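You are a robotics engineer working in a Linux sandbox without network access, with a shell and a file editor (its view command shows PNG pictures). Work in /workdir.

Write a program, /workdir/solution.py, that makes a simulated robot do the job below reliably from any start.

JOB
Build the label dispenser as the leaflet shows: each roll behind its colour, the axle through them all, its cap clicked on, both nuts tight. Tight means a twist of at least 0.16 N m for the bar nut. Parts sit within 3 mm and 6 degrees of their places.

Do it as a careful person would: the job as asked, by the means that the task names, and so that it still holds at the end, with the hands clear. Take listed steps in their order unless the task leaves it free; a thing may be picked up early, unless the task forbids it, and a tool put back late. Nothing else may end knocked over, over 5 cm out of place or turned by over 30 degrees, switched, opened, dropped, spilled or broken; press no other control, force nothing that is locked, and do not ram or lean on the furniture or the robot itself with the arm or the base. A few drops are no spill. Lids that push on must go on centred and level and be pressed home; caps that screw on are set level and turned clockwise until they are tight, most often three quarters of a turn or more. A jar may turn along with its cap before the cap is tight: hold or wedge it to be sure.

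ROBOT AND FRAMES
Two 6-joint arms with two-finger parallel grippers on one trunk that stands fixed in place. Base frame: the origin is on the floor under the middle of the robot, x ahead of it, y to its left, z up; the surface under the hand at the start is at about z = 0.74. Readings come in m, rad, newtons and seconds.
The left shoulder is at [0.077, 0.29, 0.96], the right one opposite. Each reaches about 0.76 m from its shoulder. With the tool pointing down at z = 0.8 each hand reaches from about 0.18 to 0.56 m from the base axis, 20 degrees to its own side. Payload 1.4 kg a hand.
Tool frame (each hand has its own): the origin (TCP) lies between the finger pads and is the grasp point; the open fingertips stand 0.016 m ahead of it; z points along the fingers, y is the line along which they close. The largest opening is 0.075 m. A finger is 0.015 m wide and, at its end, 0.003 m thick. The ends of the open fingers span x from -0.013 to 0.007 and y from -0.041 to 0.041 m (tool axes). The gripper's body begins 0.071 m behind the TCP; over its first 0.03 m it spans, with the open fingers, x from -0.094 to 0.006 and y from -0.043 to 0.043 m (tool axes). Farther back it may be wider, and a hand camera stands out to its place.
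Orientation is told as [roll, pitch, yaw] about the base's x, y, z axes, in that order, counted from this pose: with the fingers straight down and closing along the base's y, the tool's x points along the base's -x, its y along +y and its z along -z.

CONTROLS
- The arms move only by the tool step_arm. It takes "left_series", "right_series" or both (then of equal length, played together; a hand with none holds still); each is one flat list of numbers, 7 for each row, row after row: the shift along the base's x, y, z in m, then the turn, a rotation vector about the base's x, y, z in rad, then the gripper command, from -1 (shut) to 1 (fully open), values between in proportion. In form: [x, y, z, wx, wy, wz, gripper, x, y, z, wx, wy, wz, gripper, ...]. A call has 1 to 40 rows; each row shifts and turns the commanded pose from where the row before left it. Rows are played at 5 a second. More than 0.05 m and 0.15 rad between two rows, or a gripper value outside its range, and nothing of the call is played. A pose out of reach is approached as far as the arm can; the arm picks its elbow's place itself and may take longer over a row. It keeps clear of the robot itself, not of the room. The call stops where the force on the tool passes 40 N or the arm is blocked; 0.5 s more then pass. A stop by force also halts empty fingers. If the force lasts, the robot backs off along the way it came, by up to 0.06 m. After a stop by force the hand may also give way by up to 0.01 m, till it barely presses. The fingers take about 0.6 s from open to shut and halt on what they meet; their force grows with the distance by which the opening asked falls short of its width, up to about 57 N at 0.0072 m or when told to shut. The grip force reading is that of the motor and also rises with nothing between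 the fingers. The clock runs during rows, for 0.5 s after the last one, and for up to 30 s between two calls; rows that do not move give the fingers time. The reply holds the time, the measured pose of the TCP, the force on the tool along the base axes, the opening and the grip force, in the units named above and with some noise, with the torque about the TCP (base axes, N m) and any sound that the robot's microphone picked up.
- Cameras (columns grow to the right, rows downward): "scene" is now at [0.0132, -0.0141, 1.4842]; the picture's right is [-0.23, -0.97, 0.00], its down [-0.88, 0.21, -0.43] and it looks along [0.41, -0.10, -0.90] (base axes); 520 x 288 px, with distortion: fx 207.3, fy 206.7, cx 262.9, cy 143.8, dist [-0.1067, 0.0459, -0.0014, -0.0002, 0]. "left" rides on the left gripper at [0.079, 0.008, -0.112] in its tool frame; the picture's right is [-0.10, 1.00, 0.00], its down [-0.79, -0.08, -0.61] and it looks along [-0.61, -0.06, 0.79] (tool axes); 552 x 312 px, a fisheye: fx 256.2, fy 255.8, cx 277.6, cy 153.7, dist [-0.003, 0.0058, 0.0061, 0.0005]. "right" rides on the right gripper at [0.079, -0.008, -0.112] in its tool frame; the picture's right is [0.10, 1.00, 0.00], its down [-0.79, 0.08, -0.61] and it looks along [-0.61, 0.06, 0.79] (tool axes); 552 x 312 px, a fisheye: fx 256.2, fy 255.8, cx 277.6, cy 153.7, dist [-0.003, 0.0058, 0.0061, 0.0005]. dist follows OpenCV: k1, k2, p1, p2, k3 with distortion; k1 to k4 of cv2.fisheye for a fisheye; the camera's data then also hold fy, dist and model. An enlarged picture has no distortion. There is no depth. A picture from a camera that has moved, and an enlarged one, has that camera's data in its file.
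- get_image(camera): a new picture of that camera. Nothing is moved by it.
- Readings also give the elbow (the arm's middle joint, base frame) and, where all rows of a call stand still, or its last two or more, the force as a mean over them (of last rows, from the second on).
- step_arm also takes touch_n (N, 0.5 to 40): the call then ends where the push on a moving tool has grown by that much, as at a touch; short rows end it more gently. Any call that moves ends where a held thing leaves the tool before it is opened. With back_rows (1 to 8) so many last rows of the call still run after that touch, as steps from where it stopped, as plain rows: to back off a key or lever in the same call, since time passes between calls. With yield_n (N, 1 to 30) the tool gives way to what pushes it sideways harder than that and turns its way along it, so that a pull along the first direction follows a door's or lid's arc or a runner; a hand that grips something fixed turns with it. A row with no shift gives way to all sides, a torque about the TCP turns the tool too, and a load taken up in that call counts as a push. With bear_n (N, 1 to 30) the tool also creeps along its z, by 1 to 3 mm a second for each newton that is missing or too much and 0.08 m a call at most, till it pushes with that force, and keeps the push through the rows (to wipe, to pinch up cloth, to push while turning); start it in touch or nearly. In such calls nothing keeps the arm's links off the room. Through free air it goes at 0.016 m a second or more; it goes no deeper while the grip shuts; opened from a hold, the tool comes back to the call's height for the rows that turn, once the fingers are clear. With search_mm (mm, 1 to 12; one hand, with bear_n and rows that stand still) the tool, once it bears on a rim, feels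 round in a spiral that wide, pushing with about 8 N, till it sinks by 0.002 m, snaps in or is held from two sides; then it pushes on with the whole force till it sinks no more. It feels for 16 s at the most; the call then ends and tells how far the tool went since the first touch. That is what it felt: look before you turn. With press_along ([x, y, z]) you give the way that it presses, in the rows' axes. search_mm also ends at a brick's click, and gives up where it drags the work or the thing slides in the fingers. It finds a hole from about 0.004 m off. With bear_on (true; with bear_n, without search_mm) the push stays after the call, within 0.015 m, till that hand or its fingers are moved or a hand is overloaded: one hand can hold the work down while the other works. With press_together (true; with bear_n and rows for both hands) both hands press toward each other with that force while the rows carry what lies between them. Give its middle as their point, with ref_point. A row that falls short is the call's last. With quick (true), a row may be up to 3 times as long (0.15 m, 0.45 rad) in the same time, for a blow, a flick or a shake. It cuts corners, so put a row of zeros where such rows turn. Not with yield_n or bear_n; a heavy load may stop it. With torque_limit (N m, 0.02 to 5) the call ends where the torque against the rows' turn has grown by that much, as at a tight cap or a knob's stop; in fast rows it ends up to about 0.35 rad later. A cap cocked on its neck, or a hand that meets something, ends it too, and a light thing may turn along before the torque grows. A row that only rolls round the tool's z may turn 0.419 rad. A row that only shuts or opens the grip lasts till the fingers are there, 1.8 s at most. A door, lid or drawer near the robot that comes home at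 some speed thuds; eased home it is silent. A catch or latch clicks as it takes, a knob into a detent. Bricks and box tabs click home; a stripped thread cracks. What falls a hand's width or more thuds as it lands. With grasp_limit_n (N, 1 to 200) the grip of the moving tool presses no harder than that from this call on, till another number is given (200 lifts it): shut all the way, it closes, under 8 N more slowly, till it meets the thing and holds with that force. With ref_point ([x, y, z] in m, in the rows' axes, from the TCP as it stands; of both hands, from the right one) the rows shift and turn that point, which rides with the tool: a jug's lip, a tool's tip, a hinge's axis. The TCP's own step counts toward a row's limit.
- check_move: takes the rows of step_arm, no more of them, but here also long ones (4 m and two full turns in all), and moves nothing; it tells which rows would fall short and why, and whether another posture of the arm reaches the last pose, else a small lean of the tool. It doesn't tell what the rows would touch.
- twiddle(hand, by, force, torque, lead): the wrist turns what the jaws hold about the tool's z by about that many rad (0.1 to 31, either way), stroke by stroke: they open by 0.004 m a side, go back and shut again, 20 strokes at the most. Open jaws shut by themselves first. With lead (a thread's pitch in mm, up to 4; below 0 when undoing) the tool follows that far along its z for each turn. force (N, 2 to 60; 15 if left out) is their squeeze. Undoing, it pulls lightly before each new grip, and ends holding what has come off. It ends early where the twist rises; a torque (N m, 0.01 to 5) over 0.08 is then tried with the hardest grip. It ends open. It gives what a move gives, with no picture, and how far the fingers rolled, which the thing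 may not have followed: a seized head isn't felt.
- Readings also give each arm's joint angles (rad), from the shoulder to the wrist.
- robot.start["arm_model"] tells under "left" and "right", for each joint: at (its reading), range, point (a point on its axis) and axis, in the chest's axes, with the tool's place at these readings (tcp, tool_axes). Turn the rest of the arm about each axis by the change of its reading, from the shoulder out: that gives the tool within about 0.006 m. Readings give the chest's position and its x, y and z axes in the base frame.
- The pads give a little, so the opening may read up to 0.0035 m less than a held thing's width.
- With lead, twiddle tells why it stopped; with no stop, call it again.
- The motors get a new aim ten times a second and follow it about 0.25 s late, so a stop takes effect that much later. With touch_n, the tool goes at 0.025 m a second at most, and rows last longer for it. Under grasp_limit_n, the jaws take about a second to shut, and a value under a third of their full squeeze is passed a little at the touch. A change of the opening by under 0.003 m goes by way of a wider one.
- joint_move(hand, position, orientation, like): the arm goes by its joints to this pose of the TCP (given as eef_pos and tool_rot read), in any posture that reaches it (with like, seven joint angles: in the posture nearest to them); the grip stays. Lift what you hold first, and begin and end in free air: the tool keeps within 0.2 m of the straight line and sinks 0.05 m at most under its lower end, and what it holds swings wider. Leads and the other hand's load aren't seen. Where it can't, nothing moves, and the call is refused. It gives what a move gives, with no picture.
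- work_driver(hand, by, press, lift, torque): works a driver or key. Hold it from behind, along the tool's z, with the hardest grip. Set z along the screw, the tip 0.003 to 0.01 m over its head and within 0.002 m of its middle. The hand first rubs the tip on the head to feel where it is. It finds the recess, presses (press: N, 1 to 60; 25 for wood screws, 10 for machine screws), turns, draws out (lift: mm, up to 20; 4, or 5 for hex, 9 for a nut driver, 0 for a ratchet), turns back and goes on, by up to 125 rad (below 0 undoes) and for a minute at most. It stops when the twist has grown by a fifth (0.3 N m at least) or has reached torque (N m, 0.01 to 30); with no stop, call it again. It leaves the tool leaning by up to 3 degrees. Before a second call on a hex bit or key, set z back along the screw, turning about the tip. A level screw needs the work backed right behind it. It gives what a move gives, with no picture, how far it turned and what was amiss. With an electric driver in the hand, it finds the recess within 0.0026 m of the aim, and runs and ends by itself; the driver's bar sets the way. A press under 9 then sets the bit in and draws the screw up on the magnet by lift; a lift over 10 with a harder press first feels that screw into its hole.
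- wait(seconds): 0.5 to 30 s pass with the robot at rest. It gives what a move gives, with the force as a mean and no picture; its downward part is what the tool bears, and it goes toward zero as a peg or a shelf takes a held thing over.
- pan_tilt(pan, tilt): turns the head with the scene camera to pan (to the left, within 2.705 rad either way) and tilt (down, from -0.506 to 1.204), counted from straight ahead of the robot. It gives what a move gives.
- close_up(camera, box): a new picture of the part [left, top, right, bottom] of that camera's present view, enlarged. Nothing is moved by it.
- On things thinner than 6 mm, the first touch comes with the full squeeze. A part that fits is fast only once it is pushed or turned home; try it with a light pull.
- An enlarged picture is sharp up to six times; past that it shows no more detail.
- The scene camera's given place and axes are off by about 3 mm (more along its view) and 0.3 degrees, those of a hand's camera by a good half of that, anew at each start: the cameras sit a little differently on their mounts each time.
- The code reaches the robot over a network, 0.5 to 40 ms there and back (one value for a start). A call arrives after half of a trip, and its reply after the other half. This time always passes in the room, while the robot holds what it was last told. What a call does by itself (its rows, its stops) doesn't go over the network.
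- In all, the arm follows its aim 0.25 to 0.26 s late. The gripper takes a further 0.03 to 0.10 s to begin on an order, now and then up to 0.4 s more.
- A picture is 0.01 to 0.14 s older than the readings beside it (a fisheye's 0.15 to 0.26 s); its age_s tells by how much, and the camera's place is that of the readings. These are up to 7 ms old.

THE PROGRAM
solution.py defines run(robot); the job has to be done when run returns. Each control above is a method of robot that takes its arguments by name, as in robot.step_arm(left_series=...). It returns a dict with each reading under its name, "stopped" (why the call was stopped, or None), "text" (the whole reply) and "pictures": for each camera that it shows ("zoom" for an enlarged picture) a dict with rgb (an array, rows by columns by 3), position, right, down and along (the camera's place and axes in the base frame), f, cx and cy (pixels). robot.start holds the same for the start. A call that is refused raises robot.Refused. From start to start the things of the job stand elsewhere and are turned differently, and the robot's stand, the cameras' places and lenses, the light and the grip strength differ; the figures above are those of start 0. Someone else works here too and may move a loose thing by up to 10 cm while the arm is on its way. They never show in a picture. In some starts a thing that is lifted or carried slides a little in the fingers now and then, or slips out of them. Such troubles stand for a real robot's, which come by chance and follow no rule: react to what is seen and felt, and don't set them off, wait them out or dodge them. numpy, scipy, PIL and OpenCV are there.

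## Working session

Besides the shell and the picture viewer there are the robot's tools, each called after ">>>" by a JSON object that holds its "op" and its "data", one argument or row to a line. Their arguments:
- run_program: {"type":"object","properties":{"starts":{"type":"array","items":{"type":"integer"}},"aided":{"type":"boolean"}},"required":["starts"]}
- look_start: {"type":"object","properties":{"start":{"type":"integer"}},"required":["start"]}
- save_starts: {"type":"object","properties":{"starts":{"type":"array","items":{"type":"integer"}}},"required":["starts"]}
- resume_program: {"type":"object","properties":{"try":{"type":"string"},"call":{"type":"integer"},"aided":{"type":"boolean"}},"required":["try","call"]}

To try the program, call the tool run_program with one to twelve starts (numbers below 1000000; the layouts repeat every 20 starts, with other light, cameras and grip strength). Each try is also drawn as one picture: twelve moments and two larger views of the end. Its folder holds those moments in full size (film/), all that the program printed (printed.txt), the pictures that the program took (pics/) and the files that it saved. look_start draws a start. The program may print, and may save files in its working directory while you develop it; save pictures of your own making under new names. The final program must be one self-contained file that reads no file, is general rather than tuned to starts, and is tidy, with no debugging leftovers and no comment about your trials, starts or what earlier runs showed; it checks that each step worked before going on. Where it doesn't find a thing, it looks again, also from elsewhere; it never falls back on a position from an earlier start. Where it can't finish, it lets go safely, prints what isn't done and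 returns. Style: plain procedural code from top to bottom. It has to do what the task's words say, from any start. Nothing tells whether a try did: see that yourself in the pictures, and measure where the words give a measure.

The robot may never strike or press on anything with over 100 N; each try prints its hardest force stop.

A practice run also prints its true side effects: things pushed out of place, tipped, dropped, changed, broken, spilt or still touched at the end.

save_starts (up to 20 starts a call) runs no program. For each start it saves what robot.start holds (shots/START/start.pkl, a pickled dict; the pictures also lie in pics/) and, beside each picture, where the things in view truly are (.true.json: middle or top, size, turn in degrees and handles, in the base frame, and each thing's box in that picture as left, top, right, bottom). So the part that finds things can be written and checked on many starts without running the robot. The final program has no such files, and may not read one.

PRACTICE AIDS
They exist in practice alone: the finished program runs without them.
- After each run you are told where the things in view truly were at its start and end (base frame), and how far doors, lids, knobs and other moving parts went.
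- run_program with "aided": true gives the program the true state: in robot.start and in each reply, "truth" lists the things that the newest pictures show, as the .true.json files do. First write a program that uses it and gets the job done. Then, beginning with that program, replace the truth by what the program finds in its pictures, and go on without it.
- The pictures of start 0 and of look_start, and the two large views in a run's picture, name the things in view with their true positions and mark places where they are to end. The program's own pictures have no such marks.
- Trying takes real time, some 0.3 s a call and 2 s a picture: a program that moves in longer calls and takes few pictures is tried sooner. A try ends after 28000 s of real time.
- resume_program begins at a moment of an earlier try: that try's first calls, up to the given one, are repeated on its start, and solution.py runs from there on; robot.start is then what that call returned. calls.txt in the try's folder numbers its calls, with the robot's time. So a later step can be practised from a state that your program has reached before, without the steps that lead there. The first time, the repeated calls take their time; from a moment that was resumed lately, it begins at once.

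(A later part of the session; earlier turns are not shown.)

View /workdir/tmp/m.png

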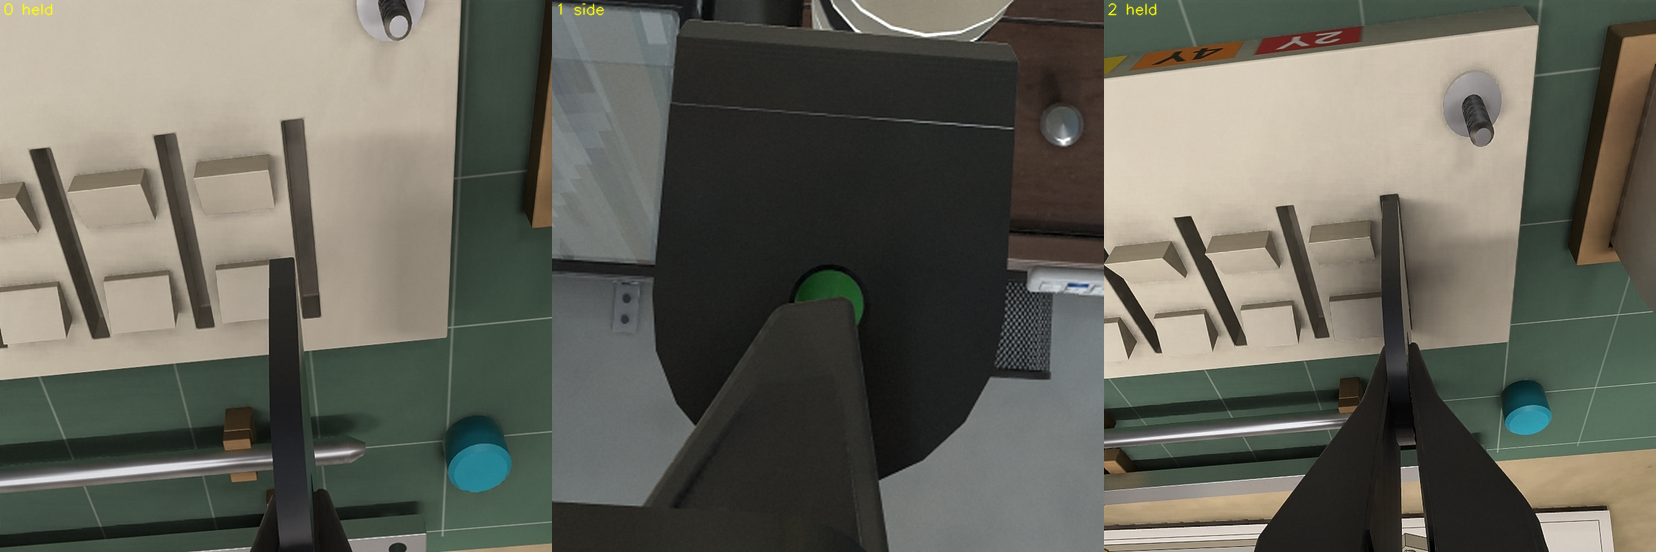

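```bash
cd /workdir; wc -l src/*.py *.py
```

```text
    96 src/a_geometry.py
   152 src/b_shapes.py
   182 src/c_filter.py
   285 src/d_vision.py
    79 src/dev.py
    55 src/e_motion.py
    93 src/f_search.py
   121 src/g_handling.py
    46 ba1.py
    38 ba2.py
    16 ba3.py
    10 build.py
    21 dims.py
    37 dims2.py
    30 exp1.py
    28 exp2.py
    19 exp3.py
    27 exp4.py
    33 exp5.py
    24 exp6.py
    31 exp7.py
    56 explib.py
    67 fing.py
     9 fm.py
    91 geo0.py
     6 kv.py
    21 mont.py
    14 off.py
    19 rect.py
  1096 solution.py
    18 t1.py
    22 t2.py
     6 t3.py
  2848 total
```

```bash
cd /workdir; cat src/a_geometry.py src/b_shapes.py src/c_filter.py
```

```text
"""Builds the label dispenser: guide bar, nuts, end plates, dividers, rolls, axle and cap.

The arms' own readings are a few millimetres and degrees off, so every step is guided by pictures.
One Kalman filter holds the errors of the arms and cameras and the poses of all parts; it is fed by
fitting the parts' outlines to the edges in enlarged pictures.
"""
import itertools

import cv2
import numpy as np
from scipy.spatial import ConvexHull

HANDS = ("left", "right")
X, Y, Z = np.eye(3)
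TOOL_DOWN = np.diag([-1.0, 1.0, -1.0])
MAX_OPENING = 0.075

ROBOT = {}    # the robot, its newest readings and the cameras' lenses
ARMS = {}     # for each hand: kinematic model, read and commanded pose, what it holds
FRAMES = {}   # parts, fingers and cameras, each posed on a parent frame
BELIEF = {}   # the filter's state vector and covariance


class Trouble(Exception):
    """A step did not work."""


# ---------------------------------------------------------------- rigid motions

def turn(vector):
    """Rotation matrix of a rotation vector."""
    return cv2.Rodrigues(np.asarray(vector, float))[0]


def turn_vector(rotation):
    """Rotation vector of a rotation matrix."""
    sine = (rotation - rotation.T)[[2, 0, 1], [1, 2, 0]] / 2
    if np.linalg.norm(sine) < 1e-3 and np.trace(rotation) > 0:
        return sine
    return cv2.Rodrigues(np.ascontiguousarray(rotation))[0].ravel()


def pose(position=(0, 0, 0), rotation=np.eye(3)):
    matrix = np.eye(4)
    matrix[:3, :3] = rotation
    matrix[:3, 3] = position
    return matrix


def inverse(matrix):
    return pose(-matrix[:3, :3].T @ matrix[:3, 3], matrix[:3, :3].T)


def apply(matrix, points):
    return np.asarray(points, float) @ matrix[:3, :3].T + matrix[:3, 3]


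def shifted(matrix, shift):
    return pose(shift) @ matrix


def turned_about(point, vector):
    """The motion that turns everything about an axis through a point."""
    rotation = turn(vector)
    return pose(point - rotation @ point, rotation)


def difference(goal, start):
    """Shift and rotation vector that lead from one pose to another."""
    return np.r_[goal[:3, 3] - start[:3, 3], turn_vector(goal[:3, :3] @ start[:3, :3].T)]


def unit(vector):
    return vector / np.linalg.norm(vector, axis=-1, keepdims=True)


def angle_between(first, second):
    return np.arctan2(np.linalg.norm(np.cross(first, second)), first @ second)


def shortest_turn(start, end):
    """Rotation vector that takes one direction to another."""
    axis = np.cross(start, end)
    return axis / max(np.linalg.norm(axis), 1e-9) * angle_between(start, end)


def downward(yaw=0.0, pitch=0.0, roll=0.0):
    """Tool orientation: straight down, then tilted, then turned about the vertical."""
    return turn(yaw * Z) @ turn(pitch * Y) @ turn(roll * X) @ TOOL_DOWN


def twists(axes, points):
    """Columns of velocity at the origin and spin, for turns about axes through points."""
    return np.vstack([np.cross(points, axes).T, axes.T])


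# ---------------------------------------------------------------- the kit and the hands (metres)

BASE_HEIGHT = 0.022
BASE_FRONT, BASE_BACK, BASE_HALF = -0.068, 0.040, 0.145
SLOT_PITCH, SLOT_DEPTH = 0.034, 0.014
STUD_X, STUD_Y, STUD_HEIGHT, WASHER_HEIGHT = -0.052, 0.128, 0.0226, 0.0016
BAR_HEIGHT = 0.012
PLATE_RADIUS, PLATE_FOOT, PLATE_HALF, PLATE_HOLE = 0.028, 0.044, 0.0025, 0.0063
AXLE_HEIGHT = PLATE_FOOT - SLOT_DEPTH
AXLE_HALF, KNOB_LENGTH = 0.121, 0.018
ROLL_RADIUS, ROLL_HALF = 0.027, 0.012
NUT_HEIGHT, NUT_BOSS, NUT_PITCH = 0.017, 0.005, 0.001
CAP_HALF = 0.010
ALONG_Y = pose(rotation=turn(-np.pi / 2 * X))


def polyline(corners, step=0.003, closed=False):
    """Edge samples, each a point and a direction, along straight lines."""
    corners = np.array(corners, float)
    ends = np.roll(corners, -1, axis=0) if closed else corners[1:]
    samples = []
    for start, end in zip(corners, ends):
        count = max(1, round(np.linalg.norm(end - start) / step))
        along = (np.arange(count)[:, None] + 0.5) / count
        samples.append(np.hstack([start + along * (end - start), np.tile(unit(end - start), (count, 1))]))
    return np.vstack(samples)


def ring(radius, centre, count=32):
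    """Edge samples on a circle about the z axis."""
    angles = np.linspace(0, 2 * np.pi, count, endpoint=False)
    outward = np.c_[np.cos(angles), np.sin(angles), 0 * angles]
    return np.hstack([np.array(centre) + radius * outward, np.cross(Z, outward)])


def placed(matrix, edges):
    return np.hstack([apply(matrix, edges[:, :3]), edges[:, 3:] @ matrix[:3, :3].T])


def rectangle(xs, ys, z):
    return [(xs[0], ys[0], z), (xs[1], ys[0], z), (xs[1], ys[1], z), (xs[0], ys[1], z)]


def box(xs, ys, zs):
    return np.array(list(itertools.product(xs, ys, zs)), float)


def turned_body(profile, count=24):
    """Corners of a body of revolution about z, given as (radius, height) pairs."""
    return np.vstack([ring(radius, (0, 0, height), count)[:, :3] for radius, height in profile])


def shape(edges=(), solids=(), rounds=()):
    """A model: sharp edges, convex solids (as corners) and cylinders (pose, radius, from, to)."""
    planes = [np.unique(ConvexHull(corners).equations.round(7), axis=0) for corners in solids]
    return {"edges": np.vstack([np.zeros((0, 6)), *edges]), "rounds": list(rounds),
            "corners": list(solids), "planes": planes}


def base_shape():
    outline = (BASE_FRONT, BASE_BACK), (-BASE_HALF, BASE_HALF)
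    edges = [polyline(rectangle(*outline, 0), 0.004, True)]
    solids, rounds = [box(*outline, (-BASE_HEIGHT, 0))], []
    for y in np.arange(-3, 4) * SLOT_PITCH:
        edges.append(polyline(rectangle((-0.0285, 0.0285), (y - 0.003, y + 0.003), 0), 0.003, True))
    for y, side in itertools.product(np.arange(-2.5, 3) * SLOT_PITCH, (-1, 1)):
        section = [(0.006, 0), (0.0195, 0), (0.0205, 0.011)]
        solids.append(np.array([(side * x, y + half, z) for x, z in section for half in (-0.01, 0.01)]))
    for y in (-STUD_Y, STUD_Y):
        stud = pose((STUD_X, y, 0))
        edges.append(ring(0.008, (STUD_X, y, WASHER_HEIGHT), 16))
        solids.append(apply(stud, turned_body([(0.003, 0), (0.003, STUD_HEIGHT)], 12)))
        rounds.append((stud, 0.003, 0.004, STUD_HEIGHT - 0.002))
    return shape(edges, solids, rounds)


def bar_shape():
    outline, top = ((-0.008, 0.008), (-0.14, 0.14)), BAR_HEIGHT / 2
    edges = [polyline(rectangle(*outline, z), 0.004, True) for z in (-top, top)]
    edges += [polyline([(x, y, -top), (x, y, top)]) for x, y in itertools.product(*outline)]
    edges += [ring(0.0036, (0, y, z), 16) for y in (-STUD_Y, STUD_Y) for z in (-top, top)]
    return shape(edges, [box(*outline, (-top, top))])


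def plate_shape():
    """The origin is the middle of the hole; the plate's thickness lies along y."""
    arc = [(PLATE_RADIUS * np.cos(a), PLATE_RADIUS * np.sin(a)) for a in np.linspace(0, np.pi, 11)]
    outline = arc + [(-PLATE_RADIUS, -PLATE_FOOT), (PLATE_RADIUS, -PLATE_FOOT)]
    faces = [np.array([(x, y, z) for x, z in outline]) for y in (-PLATE_HALF, PLATE_HALF)]
    edges = [polyline(face, 0.0025, True) for face in faces]
    edges += [polyline([faces[0][k], faces[1][k]], 0.001) for k in (-2, -1)]
    edges += [placed(ALONG_Y, ring(PLATE_HOLE, (0, 0, y), 20)) for y in (-PLATE_HALF, PLATE_HALF)]
    return shape(edges, [np.vstack(faces)])


def roll_shape():
    edges = [placed(ALONG_Y, ring(radius, (0, 0, y), count))
             for y in (-ROLL_HALF, ROLL_HALF) for radius, count in ((ROLL_RADIUS, 64), (0.012, 20))]
    body = turned_body([(ROLL_RADIUS, -ROLL_HALF), (ROLL_RADIUS, ROLL_HALF)])
    return shape(edges, [apply(ALONG_Y, body)], [(ALONG_Y, ROLL_RADIUS, -ROLL_HALF, ROLL_HALF)])


def axle_shape():
    """The tip points along y."""
    neck, cone = KNOB_LENGTH - AXLE_HALF, AXLE_HALF - 0.01
    knob = [(0.012, 0.001 - AXLE_HALF), (0.012, neck)]
    edges = [placed(ALONG_Y, ring(radius, (0, 0, y), 32)) for radius, y in knob]
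    edges.append(placed(ALONG_Y, ring(0.002, (0, 0, AXLE_HALF), 12)))
    bodies = [turned_body(knob), turned_body([(0.005, neck), (0.005, cone), (0.002, AXLE_HALF)], 16)]
    rounds = [(ALONG_Y, 0.012, knob[0][1], neck), (ALONG_Y, 0.005, neck, cone)]
    return shape(edges, [apply(ALONG_Y, body) for body in bodies], rounds)


def nut_shape():
    """The origin is the middle of the underside."""
    head = [(0.0118, NUT_BOSS + 0.0004), (0.0118, NUT_HEIGHT - 0.001), (0.0109, NUT_HEIGHT)]
    boss = [(0.0073, 0), (0.0073, NUT_BOSS)]
    edges = [ring(radius, (0, 0, z), 40) for radius, z in head[:2]]
    edges += [ring(0.0033, (0, 0, NUT_HEIGHT), 32), ring(0.0073, (0, 0, 0), 20)]
    return shape(edges, [turned_body(head), turned_body(boss)], [(pose(), 0.012, head[0][1], head[1][1])])


def cap_shape():
    """The closed end points along z."""
    profile = [(0.012, -CAP_HALF), (0.012, CAP_HALF - 0.002), (0.010, CAP_HALF)]
    edges = [ring(radius, (0, 0, z), 40) for radius, z in profile]
    return shape(edges, [turned_body(profile)], [(pose(), 0.012, -CAP_HALF, CAP_HALF - 0.002)])


def finger_shape(side):
    """One finger in tool axes, with its pad in the plane y = 0."""
    mirror = np.array([1, side, 1])
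    tip = box((-0.0057, 0.0058), (0, 0.0029), (0.0156,)) * mirror
    knee = box((-0.0291, 0.0056), (0, 0.0079), (-0.0105,)) * mirror
    root = box((-0.083, 0.007), (0, 0.0305), (-0.071,)) * mirror
    edges = [polyline([tip[2], tip[0], knee[0]], 0.001),
             polyline([tip[3], knee[3], 0.7 * knee[3] + 0.3 * root[3]], 0.001)]
    return shape(edges, [np.vstack([tip, knee]), np.vstack([knee, root])])


def hand_shape():
    """The gripper's body and motor in tool axes."""
    motor = apply(pose((-0.044, 0, 0)), turned_body([(0.032, -0.19), (0.032, -0.09)], 12))
    return shape([], [box((-0.094, 0.006), (-0.048, 0.048), (-0.101, -0.071)), motor])


SHAPES = {"base": base_shape(), "bar": bar_shape(), "plate": plate_shape(), "roll": roll_shape(),
          "axle": axle_shape(), "nut": nut_shape(), "cap": cap_shape(), "hand": hand_shape(),
          "finger -1": finger_shape(-1), "finger 1": finger_shape(1), "none": shape(),
          "camera": shape([], [box((-0.016, 0.016), (-0.016, 0.016), (-0.032, -0.002))])}


# ---------------------------------------------------------------- kinematics

def chain(hand, angles):
    """The tool's pose and each joint's axis and place at these joint angles."""
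    arm = ARMS[hand]
    motion, axes, points = pose(), [], []
    for axis, point, angle in zip(arm["axes"], arm["points"], angles - arm["home"]):
        axes.append(motion[:3, :3] @ axis)
        points.append(apply(motion, point))
        motion = motion @ turned_about(point, angle * axis)
    return motion @ arm["tool"], np.array(axes), np.array(points)


def joints_for(hand, goal):
    """Joint angles that put the tool at a pose, and the smallest room that a joint has left."""
    arm = ARMS[hand]
    reach = goal[:3, 3] - 0.044 * goal[:3, 0] - 0.15 * goal[:3, 2] - arm["points"][0]
    heading = np.arctan2(reach[1], reach[0]) * arm["axes"][0][2]
    angles = np.array([heading, 0.6, 1.5, 1.0, 1.57, 0.0])
    for _ in range(25):
        tool, axes, points = chain(hand, angles)
        error = difference(goal, tool)
        if np.abs(error).max() < 1e-4:
            low, high = arm["range"].T
            return angles, min((angles - low).min(), (high - angles).min(), angles[2] - 0.25)
        jacobian = twists(axes, points - tool[:3, 3])
        step = np.linalg.solve(jacobian.T @ jacobian + 1e-5 * np.eye(6), jacobian.T @ error)
        angles = angles + step / max(1.0, np.abs(step).max() / 0.6)
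    return angles, -1.0


def gravity_torques(tool, axes, points):
    """Rough torque of the arm's own weight on each joint."""
    weights = [(1, 1.5, points[1:3].mean(0)), (2, 1.0, points[2:4].mean(0)), (3, 0.5, points[4]),
               (5, 0.9, apply(tool, (-0.03, 0, -0.11)))]
    torques = np.zeros(6)
    for last, mass, centre in weights:
        moments = np.cross(centre - points, -9.81 * mass * Z)
        torques[:last + 1] += (moments * axes).sum(1)[:last + 1]
    return torques


# ---------------------------------------------------------------- the filter

JOINT_OFFSET = np.array([0.012, 0.025, 0.02, 0.04, 0.04, 0.05])
JOINT_SAG = np.array([0, 0.001, 0.001, 0.012, 0.010, 0])
JOINT_PLAY = np.array([0.003, 0.002, 0.003, 0.003, 0.003, 0.003])


def new_states(spread, mean=0.0):
    """Appends states to the filter and returns their indices."""
    count = len(BELIEF["mean"])
    BELIEF["mean"] = np.r_[BELIEF["mean"], np.zeros(len(spread)) + mean]
    BELIEF["cov"] = np.pad(BELIEF["cov"], (0, len(spread)))
    indices = np.arange(count, count + len(spread))
    BELIEF["cov"][indices, indices] = np.square(spread)
    return indices


def fade(indices, keep, spread):
    """Lets states forget: each keeps a share of its value and tends to the given spread."""
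    BELIEF["mean"][indices] *= keep
    BELIEF["cov"][indices] *= np.reshape(keep, (-1, 1))
    BELIEF["cov"][:, indices] *= keep
    BELIEF["cov"][indices, indices] += (1 - np.square(keep)) * np.square(spread)


def loosen(name, spread):
    """Allows for a part having moved by about this much, in its own axes."""
    indices = FRAMES[name]["states"]
    BELIEF["cov"][indices, indices] += np.square(spread)


def set_frame(name, parent, local, spread, kind=None):
    """Poses a frame on its parent, forgetting what was known of it."""
    if name not in FRAMES:
        FRAMES[name] = {"states": new_states(np.zeros(6)), "kind": kind or "none"}
    FRAMES[name].update(parent=parent, local=local, lost=False)
    fade(FRAMES[name]["states"], np.zeros(6), spread)


def attach(name, parent, spread):
    """Hands a part over to another parent, where it is now."""
    set_frame(name, parent, inverse(where(parent)) @ where(name), spread)


def arm_error(hand, angles, mean):
    """The motion from the read to the true tool pose, and its change with the filter's states."""
    arm = ARMS[hand]
    read, axes, points = chain(hand, angles)
    torques = gravity_torques(read, axes, points)
    error = mean[arm["offset"]] + mean[arm["play"]] + mean[arm["sag"]] * torques
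    true, axes, points = chain(hand, angles + error)
    jacobian = np.zeros((6, len(mean)))
    jacobian[:, arm["offset"]] = jacobian[:, arm["play"]] = twists(axes, points)
    jacobian[:, arm["sag"]] = twists(axes, points) * torques
    return true @ inverse(read), jacobian


def frame(name, mean):
    """The pose of a hand or frame, and its twist for a change of each of the filter's states."""
    if name == "room":
        return pose(), np.zeros((6, len(mean)))
    if name in HANDS:
        error, jacobian = arm_error(name, ARMS[name]["angles"], mean)
        return error @ ARMS[name]["read"], jacobian
    entry = FRAMES[name]
    matrix, jacobian = frame(entry["parent"], mean)
    error = mean[entry["states"]]
    matrix = matrix @ entry["local"] @ pose(error[:3], turn(error[3:]))
    jacobian[:3, entry["states"][:3]] = matrix[:3, :3] @ turn(-error[3:])
    jacobian[:, entry["states"][3:]] = twists(matrix[:3, :3].T, matrix[:3, 3])
    return matrix, jacobian


def where(name, seen_from="room"):
    """The best estimate of a pose."""
    return inverse(frame(seen_from, BELIEF["mean"])[0]) @ frame(name, BELIEF["mean"])[0]


def reading_for(hand, goal):
    """The pose that the arm reads when the tool truly is at the goal, with its joint angles."""
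    mean = BELIEF["mean"].copy()
    mean[ARMS[hand]["play"]] = 0
    reading = inverse(arm_error(hand, ARMS[hand]["angles"], mean)[0]) @ goal
    angles, room = joints_for(hand, reading)
    return inverse(arm_error(hand, angles, mean)[0]) @ goal, angles, room


def note_readings(reply):
    """Takes over the readings of a reply, and lets the filter follow the arms."""
    ROBOT["last"] = reply
    for hand in HANDS:
        arm = ARMS[hand]
        roll, pitch, yaw = reply[hand + "_tool_rot"]
        angles = np.array(reply[hand + "_joint angles"])[arm["joints"]]
        travel = np.abs(angles - arm["angles"])
        if travel.max() > 0:
            fade(arm["play"], np.exp(-travel / 0.02 - travel.max() / 0.2), JOINT_PLAY)
            BELIEF["cov"][arm["offset"], arm["offset"]] += min(travel.max(), 0.5) * 0.002 ** 2
        arm.update(read=pose(reply[hand + "_eef_pos"], downward(yaw, pitch, roll)), angles=angles,
                   gap=reply[hand + "_finger_gap"])
        for side in (-1, 1):
            FRAMES[f"{hand} finger {side}"]["local"] = pose(side * arm["gap"] / 2 * Y)


def camera_pose(picture):
    axes = np.array([picture["right"], picture["down"], picture["along"]], float).T
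    return pose(picture["position"], turn(turn_vector(axes)))


def set_up(robot):
    """Fills the tables from what the robot tells at the start."""
    start = robot.start
    for table in (ROBOT, ARMS, FRAMES, BELIEF):
        table.clear()
    ROBOT.update(robot=robot, lenses=dict(start["pictures"]), random=np.random.default_rng(0))
    BELIEF.update(mean=np.zeros(0), cov=np.zeros((0, 0)))
    chest = pose(start["chest position"], np.array(start["chest axes"], float).T)
    for hand in HANDS:
        model = start["arm_model"][hand]
        joints = np.flatnonzero(np.abs(model["axis"]).sum(1))
        home = np.array(model["at"])[joints]
        ARMS[hand] = {
            "joints": joints, "home": home, "angles": home, "range": np.array(model["range"])[joints],
            "axes": unit(np.array(model["axis"])[joints]) @ chest[:3, :3].T,
            "points": apply(chest, np.array(model["point"])[joints]),
            "tool": chest @ pose(model["tcp"], turn(turn_vector(np.array(model["tool_axes"]).T))),
            "offset": new_states(JOINT_OFFSET), "play": new_states(JOINT_PLAY),
            "sag": new_states(JOINT_SAG / 2, JOINT_SAG), "opening": MAX_OPENING, "holds": None}
        set_frame(hand + " body", hand, pose(), np.zeros(6), "hand")
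        for side in (-1, 1):
            set_frame(f"{hand} finger {side}", hand, pose(), np.zeros(6), f"finger {side}")
    note_readings(start)
    for hand in HANDS:
        ARMS[hand]["aim"] = ARMS[hand]["read"]
        mount = inverse(ARMS[hand]["read"]) @ camera_pose(start["pictures"][hand])
        set_frame(hand + " camera", hand, mount, [0.002] * 3 + [0.003] * 3, "camera")
    set_frame("scene camera", "room", camera_pose(start["pictures"]["scene"]),
              [0.003, 0.003, 0.005] + [0.005] * 3)
```

```bash
cd /workdir; cat src/d_vision.py src/e_motion.py
```

```text
# ---------------------------------------------------------------- pictures and outlines

DIRECTIONS = 8


def lens_pixels(camera, points):
    """Where points appear in a camera's whole picture."""
    lens = ROBOT["lenses"][camera]
    x, y, z = apply(inverse(where(camera + " camera")), points).T
    radius = np.hypot(x, y) + 1e-9
    if lens["model"] == "fisheye":
        bent = np.arctan2(radius, z)
    else:
        slope = np.minimum(radius / np.maximum(z, 1e-3), 1.6)
        bent = slope * (1 + lens["dist"][0] * slope ** 2 + lens["dist"][1] * slope ** 4)
    return np.c_[x, y] * (lens["f"] * bent / radius)[:, None] + (lens["cx"], lens["cy"])


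def prepare(camera, picture):
    """A view: the picture, with the nearest edge pixel of each direction for every pixel."""
    image = cv2.GaussianBlur(np.log(picture["rgb"].astype(np.float32) + 30), (0, 0), 0.8)
    gradients = [cv2.Sobel(image, cv2.CV_32F, *order) * 250 for order in ((1, 0), (0, 1))]
    channel = np.hypot(*gradients).argmax(2)[..., None]
    across, down = [np.take_along_axis(gradient, channel, 2)[..., 0] for gradient in gradients]
    edges = cv2.Canny(across.astype(np.int16), down.astype(np.int16), 35, 70, L2gradient=True) > 0
    direction = np.arctan2(down, across) * DIRECTIONS / np.pi
    nearest = np.full((DIRECTIONS, *edges.shape, 2), -999, np.int16)
    for index in range(DIRECTIONS):
        mask = edges & (np.abs((direction - index + DIRECTIONS / 2) % DIRECTIONS - DIRECTIONS / 2) < 0.9)
        if mask.any():
            labels = cv2.distanceTransformWithLabels(np.uint8(~mask), cv2.DIST_L2, 5,
                                                     labelType=cv2.DIST_LABEL_PIXEL)[1]
            nearest[index] = np.argwhere(mask)[:, ::-1].astype(np.int16)[labels - 1]
    return {"camera": camera + " camera", "rgb": picture["rgb"], "image": image, "nearest": nearest,
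            "f": picture["f"], "centre": np.array([picture["cx"], picture["cy"]]),
            "size": np.array(edges.shape[::-1])}


def pixel_box(camera, points, margin):
    """The corners of the part of a camera's picture that covers the points and a margin round them."""
    points = np.reshape(points, (-1, 1, 3)) + box(*[(-margin, margin)] * 3)
    pixels = lens_pixels(camera, points.reshape(-1, 3))
    size = np.array(ROBOT["lenses"][camera]["rgb"].shape[1::-1])
    low = np.clip(pixels.min(0), 0, size - 40)
    return low, np.clip(pixels.max(0), low + 40, size)


def enlarge(camera, low, high):
    reply = ROBOT["robot"].close_up(camera=camera, box=[int(value) for value in (*low, *high)])
    picture = reply["pictures"]["zoom"]
    if camera in HANDS:
        ARMS[camera]["read"] = camera_pose(picture) @ inverse(FRAMES[camera + " camera"]["local"])
    return picture


def look(camera, points, margin=0.01):
    """An enlarged view that covers the points, with a margin in metres round them."""
    return prepare(camera, enlarge(camera, *pixel_box(camera, points, margin)))


def stitch(pictures, points):
    """One view of the points, put together from enlarged pictures of the scene camera."""
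    focus = 850.0
    seen = apply(inverse(where("scene camera")), points)
    pixels = focus * np.clip(seen[:, :2] / seen[:, 2:], -1.3, 1.3)
    size = np.ptp(pixels, axis=0).astype(int)
    total, weight = np.zeros((size[1], size[0], 3)), np.full((size[1], size[0], 1), 1e-6)
    for picture in pictures:
        scale = focus / picture["f"]
        shift = -pixels.min(0) - scale * np.array([picture["cx"], picture["cy"]])
        warp = np.c_[scale * np.eye(2), shift]
        share = np.outer(*map(np.bartlett, picture["rgb"].shape[:2]))
        share = cv2.warpAffine(share, warp, size)[..., None]
        total += share * cv2.warpAffine(picture["rgb"], warp, size, flags=cv2.INTER_CUBIC)
        weight += share
    centre = -pixels.min(0)
    return prepare("scene", {"rgb": np.uint8(total / weight), "f": focus, "cx": centre[0], "cy": centre[1]})


def overview(points):
    """A sharp view of a wide area from the scene camera."""
    low, high = pixel_box("scene", points, 0)
    tile = np.minimum((140, 78), high - low)
    starts = [np.linspace(first, last, int(np.ceil((last - first) / (0.8 * length))) + 1)
              for first, last, length in zip(low, high - tile, tile)]
    return stitch([enlarge("scene", start, start + tile) for start in itertools.product(*starts)], points)


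def project(view, points):
    """Pixels of points that are given in the camera's axes."""
    return view["centre"] + view["f"] * points[..., :2] / np.maximum(points[..., 2:], 1e-3)


def inside(view, pixels, border=3):
    return ((pixels > border) & (pixels < view["size"] - 1 - border)).all(-1)


def behind(planes, eye, points, grow):
    """Which points a convex solid, grown by a margin, hides from the eye."""
    start = planes[:, :3] @ eye + planes[:, 3] - grow
    fall = start - (points @ planes[:, :3].T + planes[:, 3] - grow)
    crossing = start / np.where(np.abs(fall) < 1e-12, 1e-12, fall)
    enter = np.where(fall >= 0, crossing, 0).max(1, initial=0)
    return enter < np.where(fall < 0, crossing, 1).min(1, initial=1)


def behind_arm(hand, eye, points):
    """Which points the links of an arm hide from the eye."""
    joints = chain(hand, ARMS[hand]["angles"])[2]
    links = [np.linspace(joints[k], joints[k + 1], count) for k, count in ((1, 8), (2, 8), (3, 3))]
    centres, rays = np.vstack(links) - eye, points - eye
    along = np.clip(rays @ centres.T / (rays ** 2).sum(1)[:, None], 0, 1)
    return (np.linalg.norm(along[..., None] * rays[:, None] - centres, axis=2) < 0.045).any(1)


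def all_poses(mean):
    """The pose of every frame."""
    poses = {name: frame(name, mean)[0] for name in ("room", *HANDS)}
    while len(poses) < len(FRAMES) + 3:
        for name, entry in FRAMES.items():
            if name not in poses and entry["parent"] in poses:
                error = mean[entry["states"]]
                poses[name] = poses[entry["parent"]] @ entry["local"] @ pose(error[:3], turn(error[3:]))
    return poses


def unhidden(camera, points, poses, own=None):
    """Which points a camera sees past the parts, hands and arms."""
    eye = poses[camera][:3, 3]
    hidden = np.zeros(len(points), bool)
    for name, entry in FRAMES.items():
        if name not in poses or entry["lost"] and name != own:
            continue
        into = inverse(poses[name])
        local_eye, local_points = apply(into, eye), apply(into, points)
        for planes in SHAPES[entry["kind"]]["planes"]:
            hidden |= behind(planes, local_eye, local_points, -0.0002 if name == own else 0.0003)
    if camera == "scene camera" and "left" in poses:
        hidden |= behind_arm("left", eye, points) | behind_arm("right", eye, points)
    return ~hidden


def outline(name, eye):
    """A part's edges and the outlines of its round faces, for an eye given in the part's axes."""
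    model = SHAPES[FRAMES[name]["kind"]]
    edges = [model["edges"]]
    for matrix, radius, start, end in model["rounds"]:
        x, y, _ = apply(inverse(matrix), eye)
        if np.hypot(x, y) > 1.5 * radius:
            for side in (-1, 1):
                angle = np.arctan2(y, x) + side * np.arccos(radius / np.hypot(x, y))
                ends = [(radius * np.cos(angle), radius * np.sin(angle), z) for z in (start, end)]
                edges.append(placed(matrix, polyline(ends, 0.002 if end - start < 0.05 else 0.003)))
    return np.vstack(edges)


def inner_twins(edges, pixels, normals):
    """Which samples lie just inside another edge, too near it to be told apart in the picture."""
    outward = normals * np.sign(((pixels - pixels.sum(0) / max(len(pixels), 1)) * normals).sum(1))[:, None]
    ahead = outward @ pixels.T - (outward * pixels).sum(1)[:, None]
    first, second = np.nonzero((ahead > 0) & (ahead < 3) & (np.abs(edges[:, 3:] @ edges[:, 3:].T) > 0.995))
    apart = edges[second, :3] - edges[first, :3]
    along = np.abs((apart * edges[first, 3:]).sum(1))
    twins = (along < 0.0025) & (np.linalg.norm(apart, axis=1) > along + 0.0015)
    return np.isin(np.arange(len(edges)), first[twins])


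def visible_edges(view, name, poses):
    """Point, pixel and normal in the picture of each edge sample that a view should show."""
    camera, part = poses[view["camera"]], poses[name]
    edges = placed(part, outline(name, apply(inverse(part), camera[:3, 3])))
    seen = placed(inverse(camera), edges)
    pixels = project(view, seen[:, :3])
    along = project(view, seen[:, :3] + 1e-4 * seen[:, 3:]) - pixels
    keep = inside(view, pixels) & (seen[:, 2] > 0.03)
    keep &= np.linalg.norm(along, axis=1) * seen[:, 2] > 2e-5 * view["f"]
    keep[keep] = unhidden(view["camera"], edges[keep, :3], poses, name)
    normals = unit(along[:, ::-1] * (-1, 1) + 1e-12)
    keep[keep] = ~inner_twins(edges[keep], pixels[keep], normals[keep])
    return edges[keep, :3], pixels[keep], normals[keep]


def expected_edges(view, name, poses):
    """Pixel, normal and the pixel's change with the part's twist, for each visible edge sample."""
    points, pixels, normals = visible_edges(view, name, poses)
    camera = poses[view["camera"]]
    seen = apply(inverse(camera), points)
    slopes = camera[:3, :2].T - (seen[:, :2] / seen[:, 2:])[..., None] * camera[:3, 2]
    slopes *= (view["f"] / seen[:, 2])[:, None, None]
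    change = np.concatenate([slopes, np.cross(points[:, None], slopes)], axis=2)
    return pixels, normals, change


def nearest_edges(view, pixels, normals):
    """For pixels of any shape (..., samples, 2): the way to the nearest edge of the same direction."""
    index = np.round(np.arctan2(normals[:, 1], normals[:, 0]) * DIRECTIONS / np.pi).astype(int)
    column, row = np.moveaxis(np.clip(np.round(pixels), 0, view["size"] - 1).astype(int), -1, 0)
    return view["nearest"][index % DIRECTIONS, row, column] - pixels


def fine_edges(view, pixels, normals, reach):
    """The distance along each normal to the edge there, to a fraction of a pixel, or NaN."""
    steps = np.arange(-reach - 1.5, reach + 1.6, 0.5)
    profile = 0
    for aside in (-1.5, 0, 1.5):
        grid = (pixels + aside * normals[:, ::-1] * (-1, 1))[:, None] + steps[:, None] * normals[:, None]
        profile = profile + cv2.remap(view["image"], grid.astype(np.float32), None, cv2.INTER_LINEAR,
                                      borderMode=cv2.BORDER_REPLICATE) / 3
    profile = np.exp(0.5 * profile)
    contrast = np.linalg.norm(profile[:, 4:] - profile[:, :-4], axis=2)
    before, middle, after, steps = contrast[:, :-2], contrast[:, 1:-1], contrast[:, 2:], steps[3:-3]
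    peaks = (middle >= before) & (middle > after) & (middle > 0.35)
    best = np.argmax(peaks * np.sqrt(middle) * np.exp(-(steps / reach) ** 2), axis=1)
    before, middle, after = [values[np.arange(len(best)), best] for values in (before, middle, after)]
    offsets = steps[best] + 0.25 * (before - after) / np.minimum(before - 2 * middle + after, -1e-6)
    return np.where(peaks.any(1), offsets, np.nan)


def search_outline(views, expected, changes):
    """Tries many poses from the prior, slides each onto the nearest edges, and returns the best."""
    every = [slice(None, None, 1 + len(pixels) // 160) for pixels, _, _ in expected]
    size = changes[0].shape[2]
    spread = max(np.sqrt(np.mean(np.square(change).sum((1, 2)))) for change in changes if len(change))
    guesses = ROBOT["random"].normal(size=(int(np.clip(spread * 12, 30, 300)), size)) * 1.2
    guesses[0] = 0
    for width in np.geomspace(np.clip(spread / 2, 2, 10), 1.2, 9):
        information, pull, score = np.eye(size), -guesses, -0.3 * np.square(guesses).sum(1)
        for view, (pixels, normals, _), change, some in zip(views, expected, changes, every):
            pixels, normals, change = pixels[some], normals[some], change[some]
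            ways = nearest_edges(view, pixels + np.einsum("nij,gj->gni", change, guesses), normals)
            weights = 1 / (1 + np.square(ways).sum(2) / width ** 2) ** 2
            slopes = np.einsum("ni,nij->nj", normals, change)
            information = information + (weights[..., None] * slopes).transpose(0, 2, 1) @ slopes / width ** 2
            pull = pull + (weights * (ways * normals).sum(2)) @ slopes / width ** 2
            score = score + np.sqrt(weights).sum(1)
        best = guesses[np.argmax(score)]
        guesses = guesses + np.linalg.solve(information, pull[..., None])[..., 0]
    return best


def fit(name, views, least=0.5):
    """Fits a part's outline to the views and updates the filter; tells whether the part was found."""
    mean, cov = BELIEF["mean"], BELIEF["cov"]
    relative = np.vstack([frame(name, mean)[1] - frame(view["camera"], mean)[1] for view in views])
    variances, axes = np.linalg.eigh(relative @ cov @ relative.T)
    axes = axes[:, variances > 1e-12] / np.sqrt(variances[variances > 1e-12])
    gain = cov @ relative.T @ axes
    motions = (relative @ gain).reshape(len(views), 6, -1)
    guess = np.zeros(gain.shape[1])
    for reach in (None, 4, 2.5, 2):
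        poses = all_poses(mean + gain @ guess)
        expected = [expected_edges(view, name, poses) for view in views]
        changes = [change @ motion for (_, _, change), motion in zip(expected, motions)]
        if sum(map(len, changes)) < 15:
            return False
        if reach is None:
            guess = search_outline(views, expected, changes)
            continue
        offsets, slopes, weights = [], [], []
        for view, (pixels, normals, _), change in zip(views, expected, changes):
            if len(pixels):
                offsets.append(fine_edges(view, pixels, normals, reach))
                slopes.append(np.einsum("ni,nij->nj", normals, change))
                weights.append(np.full(len(pixels), min(1.0, 60 / len(pixels))))
        offsets, slopes, weights = np.concatenate(offsets), np.vstack(slopes), np.concatenate(weights)
        found, offsets = ~np.isnan(offsets), np.nan_to_num(offsets)
        step = np.zeros_like(guess)
        for _ in range(4):
            trust = weights * found / (1 + np.square((offsets - slopes @ step) / (0.3 * reach)))
            information = np.eye(len(guess)) + (slopes.T * trust) @ slopes
            step = np.linalg.solve(information, slopes.T @ (trust * offsets) - guess)
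        guess = guess + step
    share = np.mean(found & (np.abs(offsets - slopes @ step) < 1.0))
    FRAMES[name]["match"] = {"share": share, "count": len(found), "surprise": np.linalg.norm(guess)}
    if share < least or np.linalg.norm(guess) > 7:
        return False
    BELIEF["mean"] = mean + gain @ guess
    BELIEF["cov"] = cov - gain @ (np.eye(len(guess)) - np.linalg.inv(information)) @ gain.T
    return True


def corners_of(name):
    return apply(where(name), np.vstack(SHAPES[FRAMES[name]["kind"]]["corners"]))


# ---------------------------------------------------------------- moving the arms

def play(hand, steps, settle=1, **options):
    """Plays rows of shift and turn, keeping track of the commanded pose; tells why it stopped."""
    arm = ARMS[hand]
    steps = list(steps) + [np.zeros(6)] * settle
    grip = 2 * arm["opening"] / MAX_OPENING - 1
    for first in range(0, len(steps), 40):
        rows = steps[first:first + 40]
        series = [float(value) for row in rows for value in (*row, grip)]
        reply = ROBOT["robot"].step_arm(**{hand + "_series": series}, **options)
        note_readings(reply)
        for row in rows:
            arm["aim"] = pose(arm["aim"][:3, 3] + row[:3], turn(row[3:]) @ arm["aim"][:3, :3])
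        if reply["stopped"]:
            arm["aim"] = arm["read"]
            return reply["stopped"]
    return None


def equal_steps(change, step=0.02):
    count = int(max(np.linalg.norm(change[:3]) / step, np.linalg.norm(change[3:]) / (4 * step))) + 1
    return [change / count] * count


def move(hand, goal, step=0.03, **options):
    """Takes the tool to a true pose on a straight line, turning the way that the joints allow."""
    arm = ARMS[hand]
    reading, angles, room = reading_for(hand, goal)
    if room < 0:
        raise Trouble(f"the {hand} hand does not reach its goal")
    change = difference(reading, arm["aim"])
    if np.linalg.norm(change[3:]) < 1.5:
        return play(hand, equal_steps(change, step), **options)
    middle = pose(arm["aim"][:3, 3] + change[:3] / 2, chain(hand, (angles + arm["angles"]) / 2)[0][:3, :3])
    halves = difference(middle, arm["aim"]), difference(reading, middle)
    return play(hand, equal_steps(halves[0], step) + equal_steps(halves[1], step), **options)


def nudge(hand, goal, step=0.005, **options):
    """Shifts the command by what the tool still lacks of a true pose."""
    return play(hand, equal_steps(difference(goal, where(hand)), step), **options)


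def follow(hand, goals, **options):
    """Takes the tool along true poses that lie close together, from the first one, where it is."""
    readings = [reading_for(hand, goal)[0] for goal in goals]
    return play(hand, [difference(after, before) for before, after in itertools.pairwise(readings)], **options)


def set_opening(hand, opening, **options):
    ARMS[hand]["opening"] = min(opening, MAX_OPENING)
    return play(hand, [], settle=2, **options)
```

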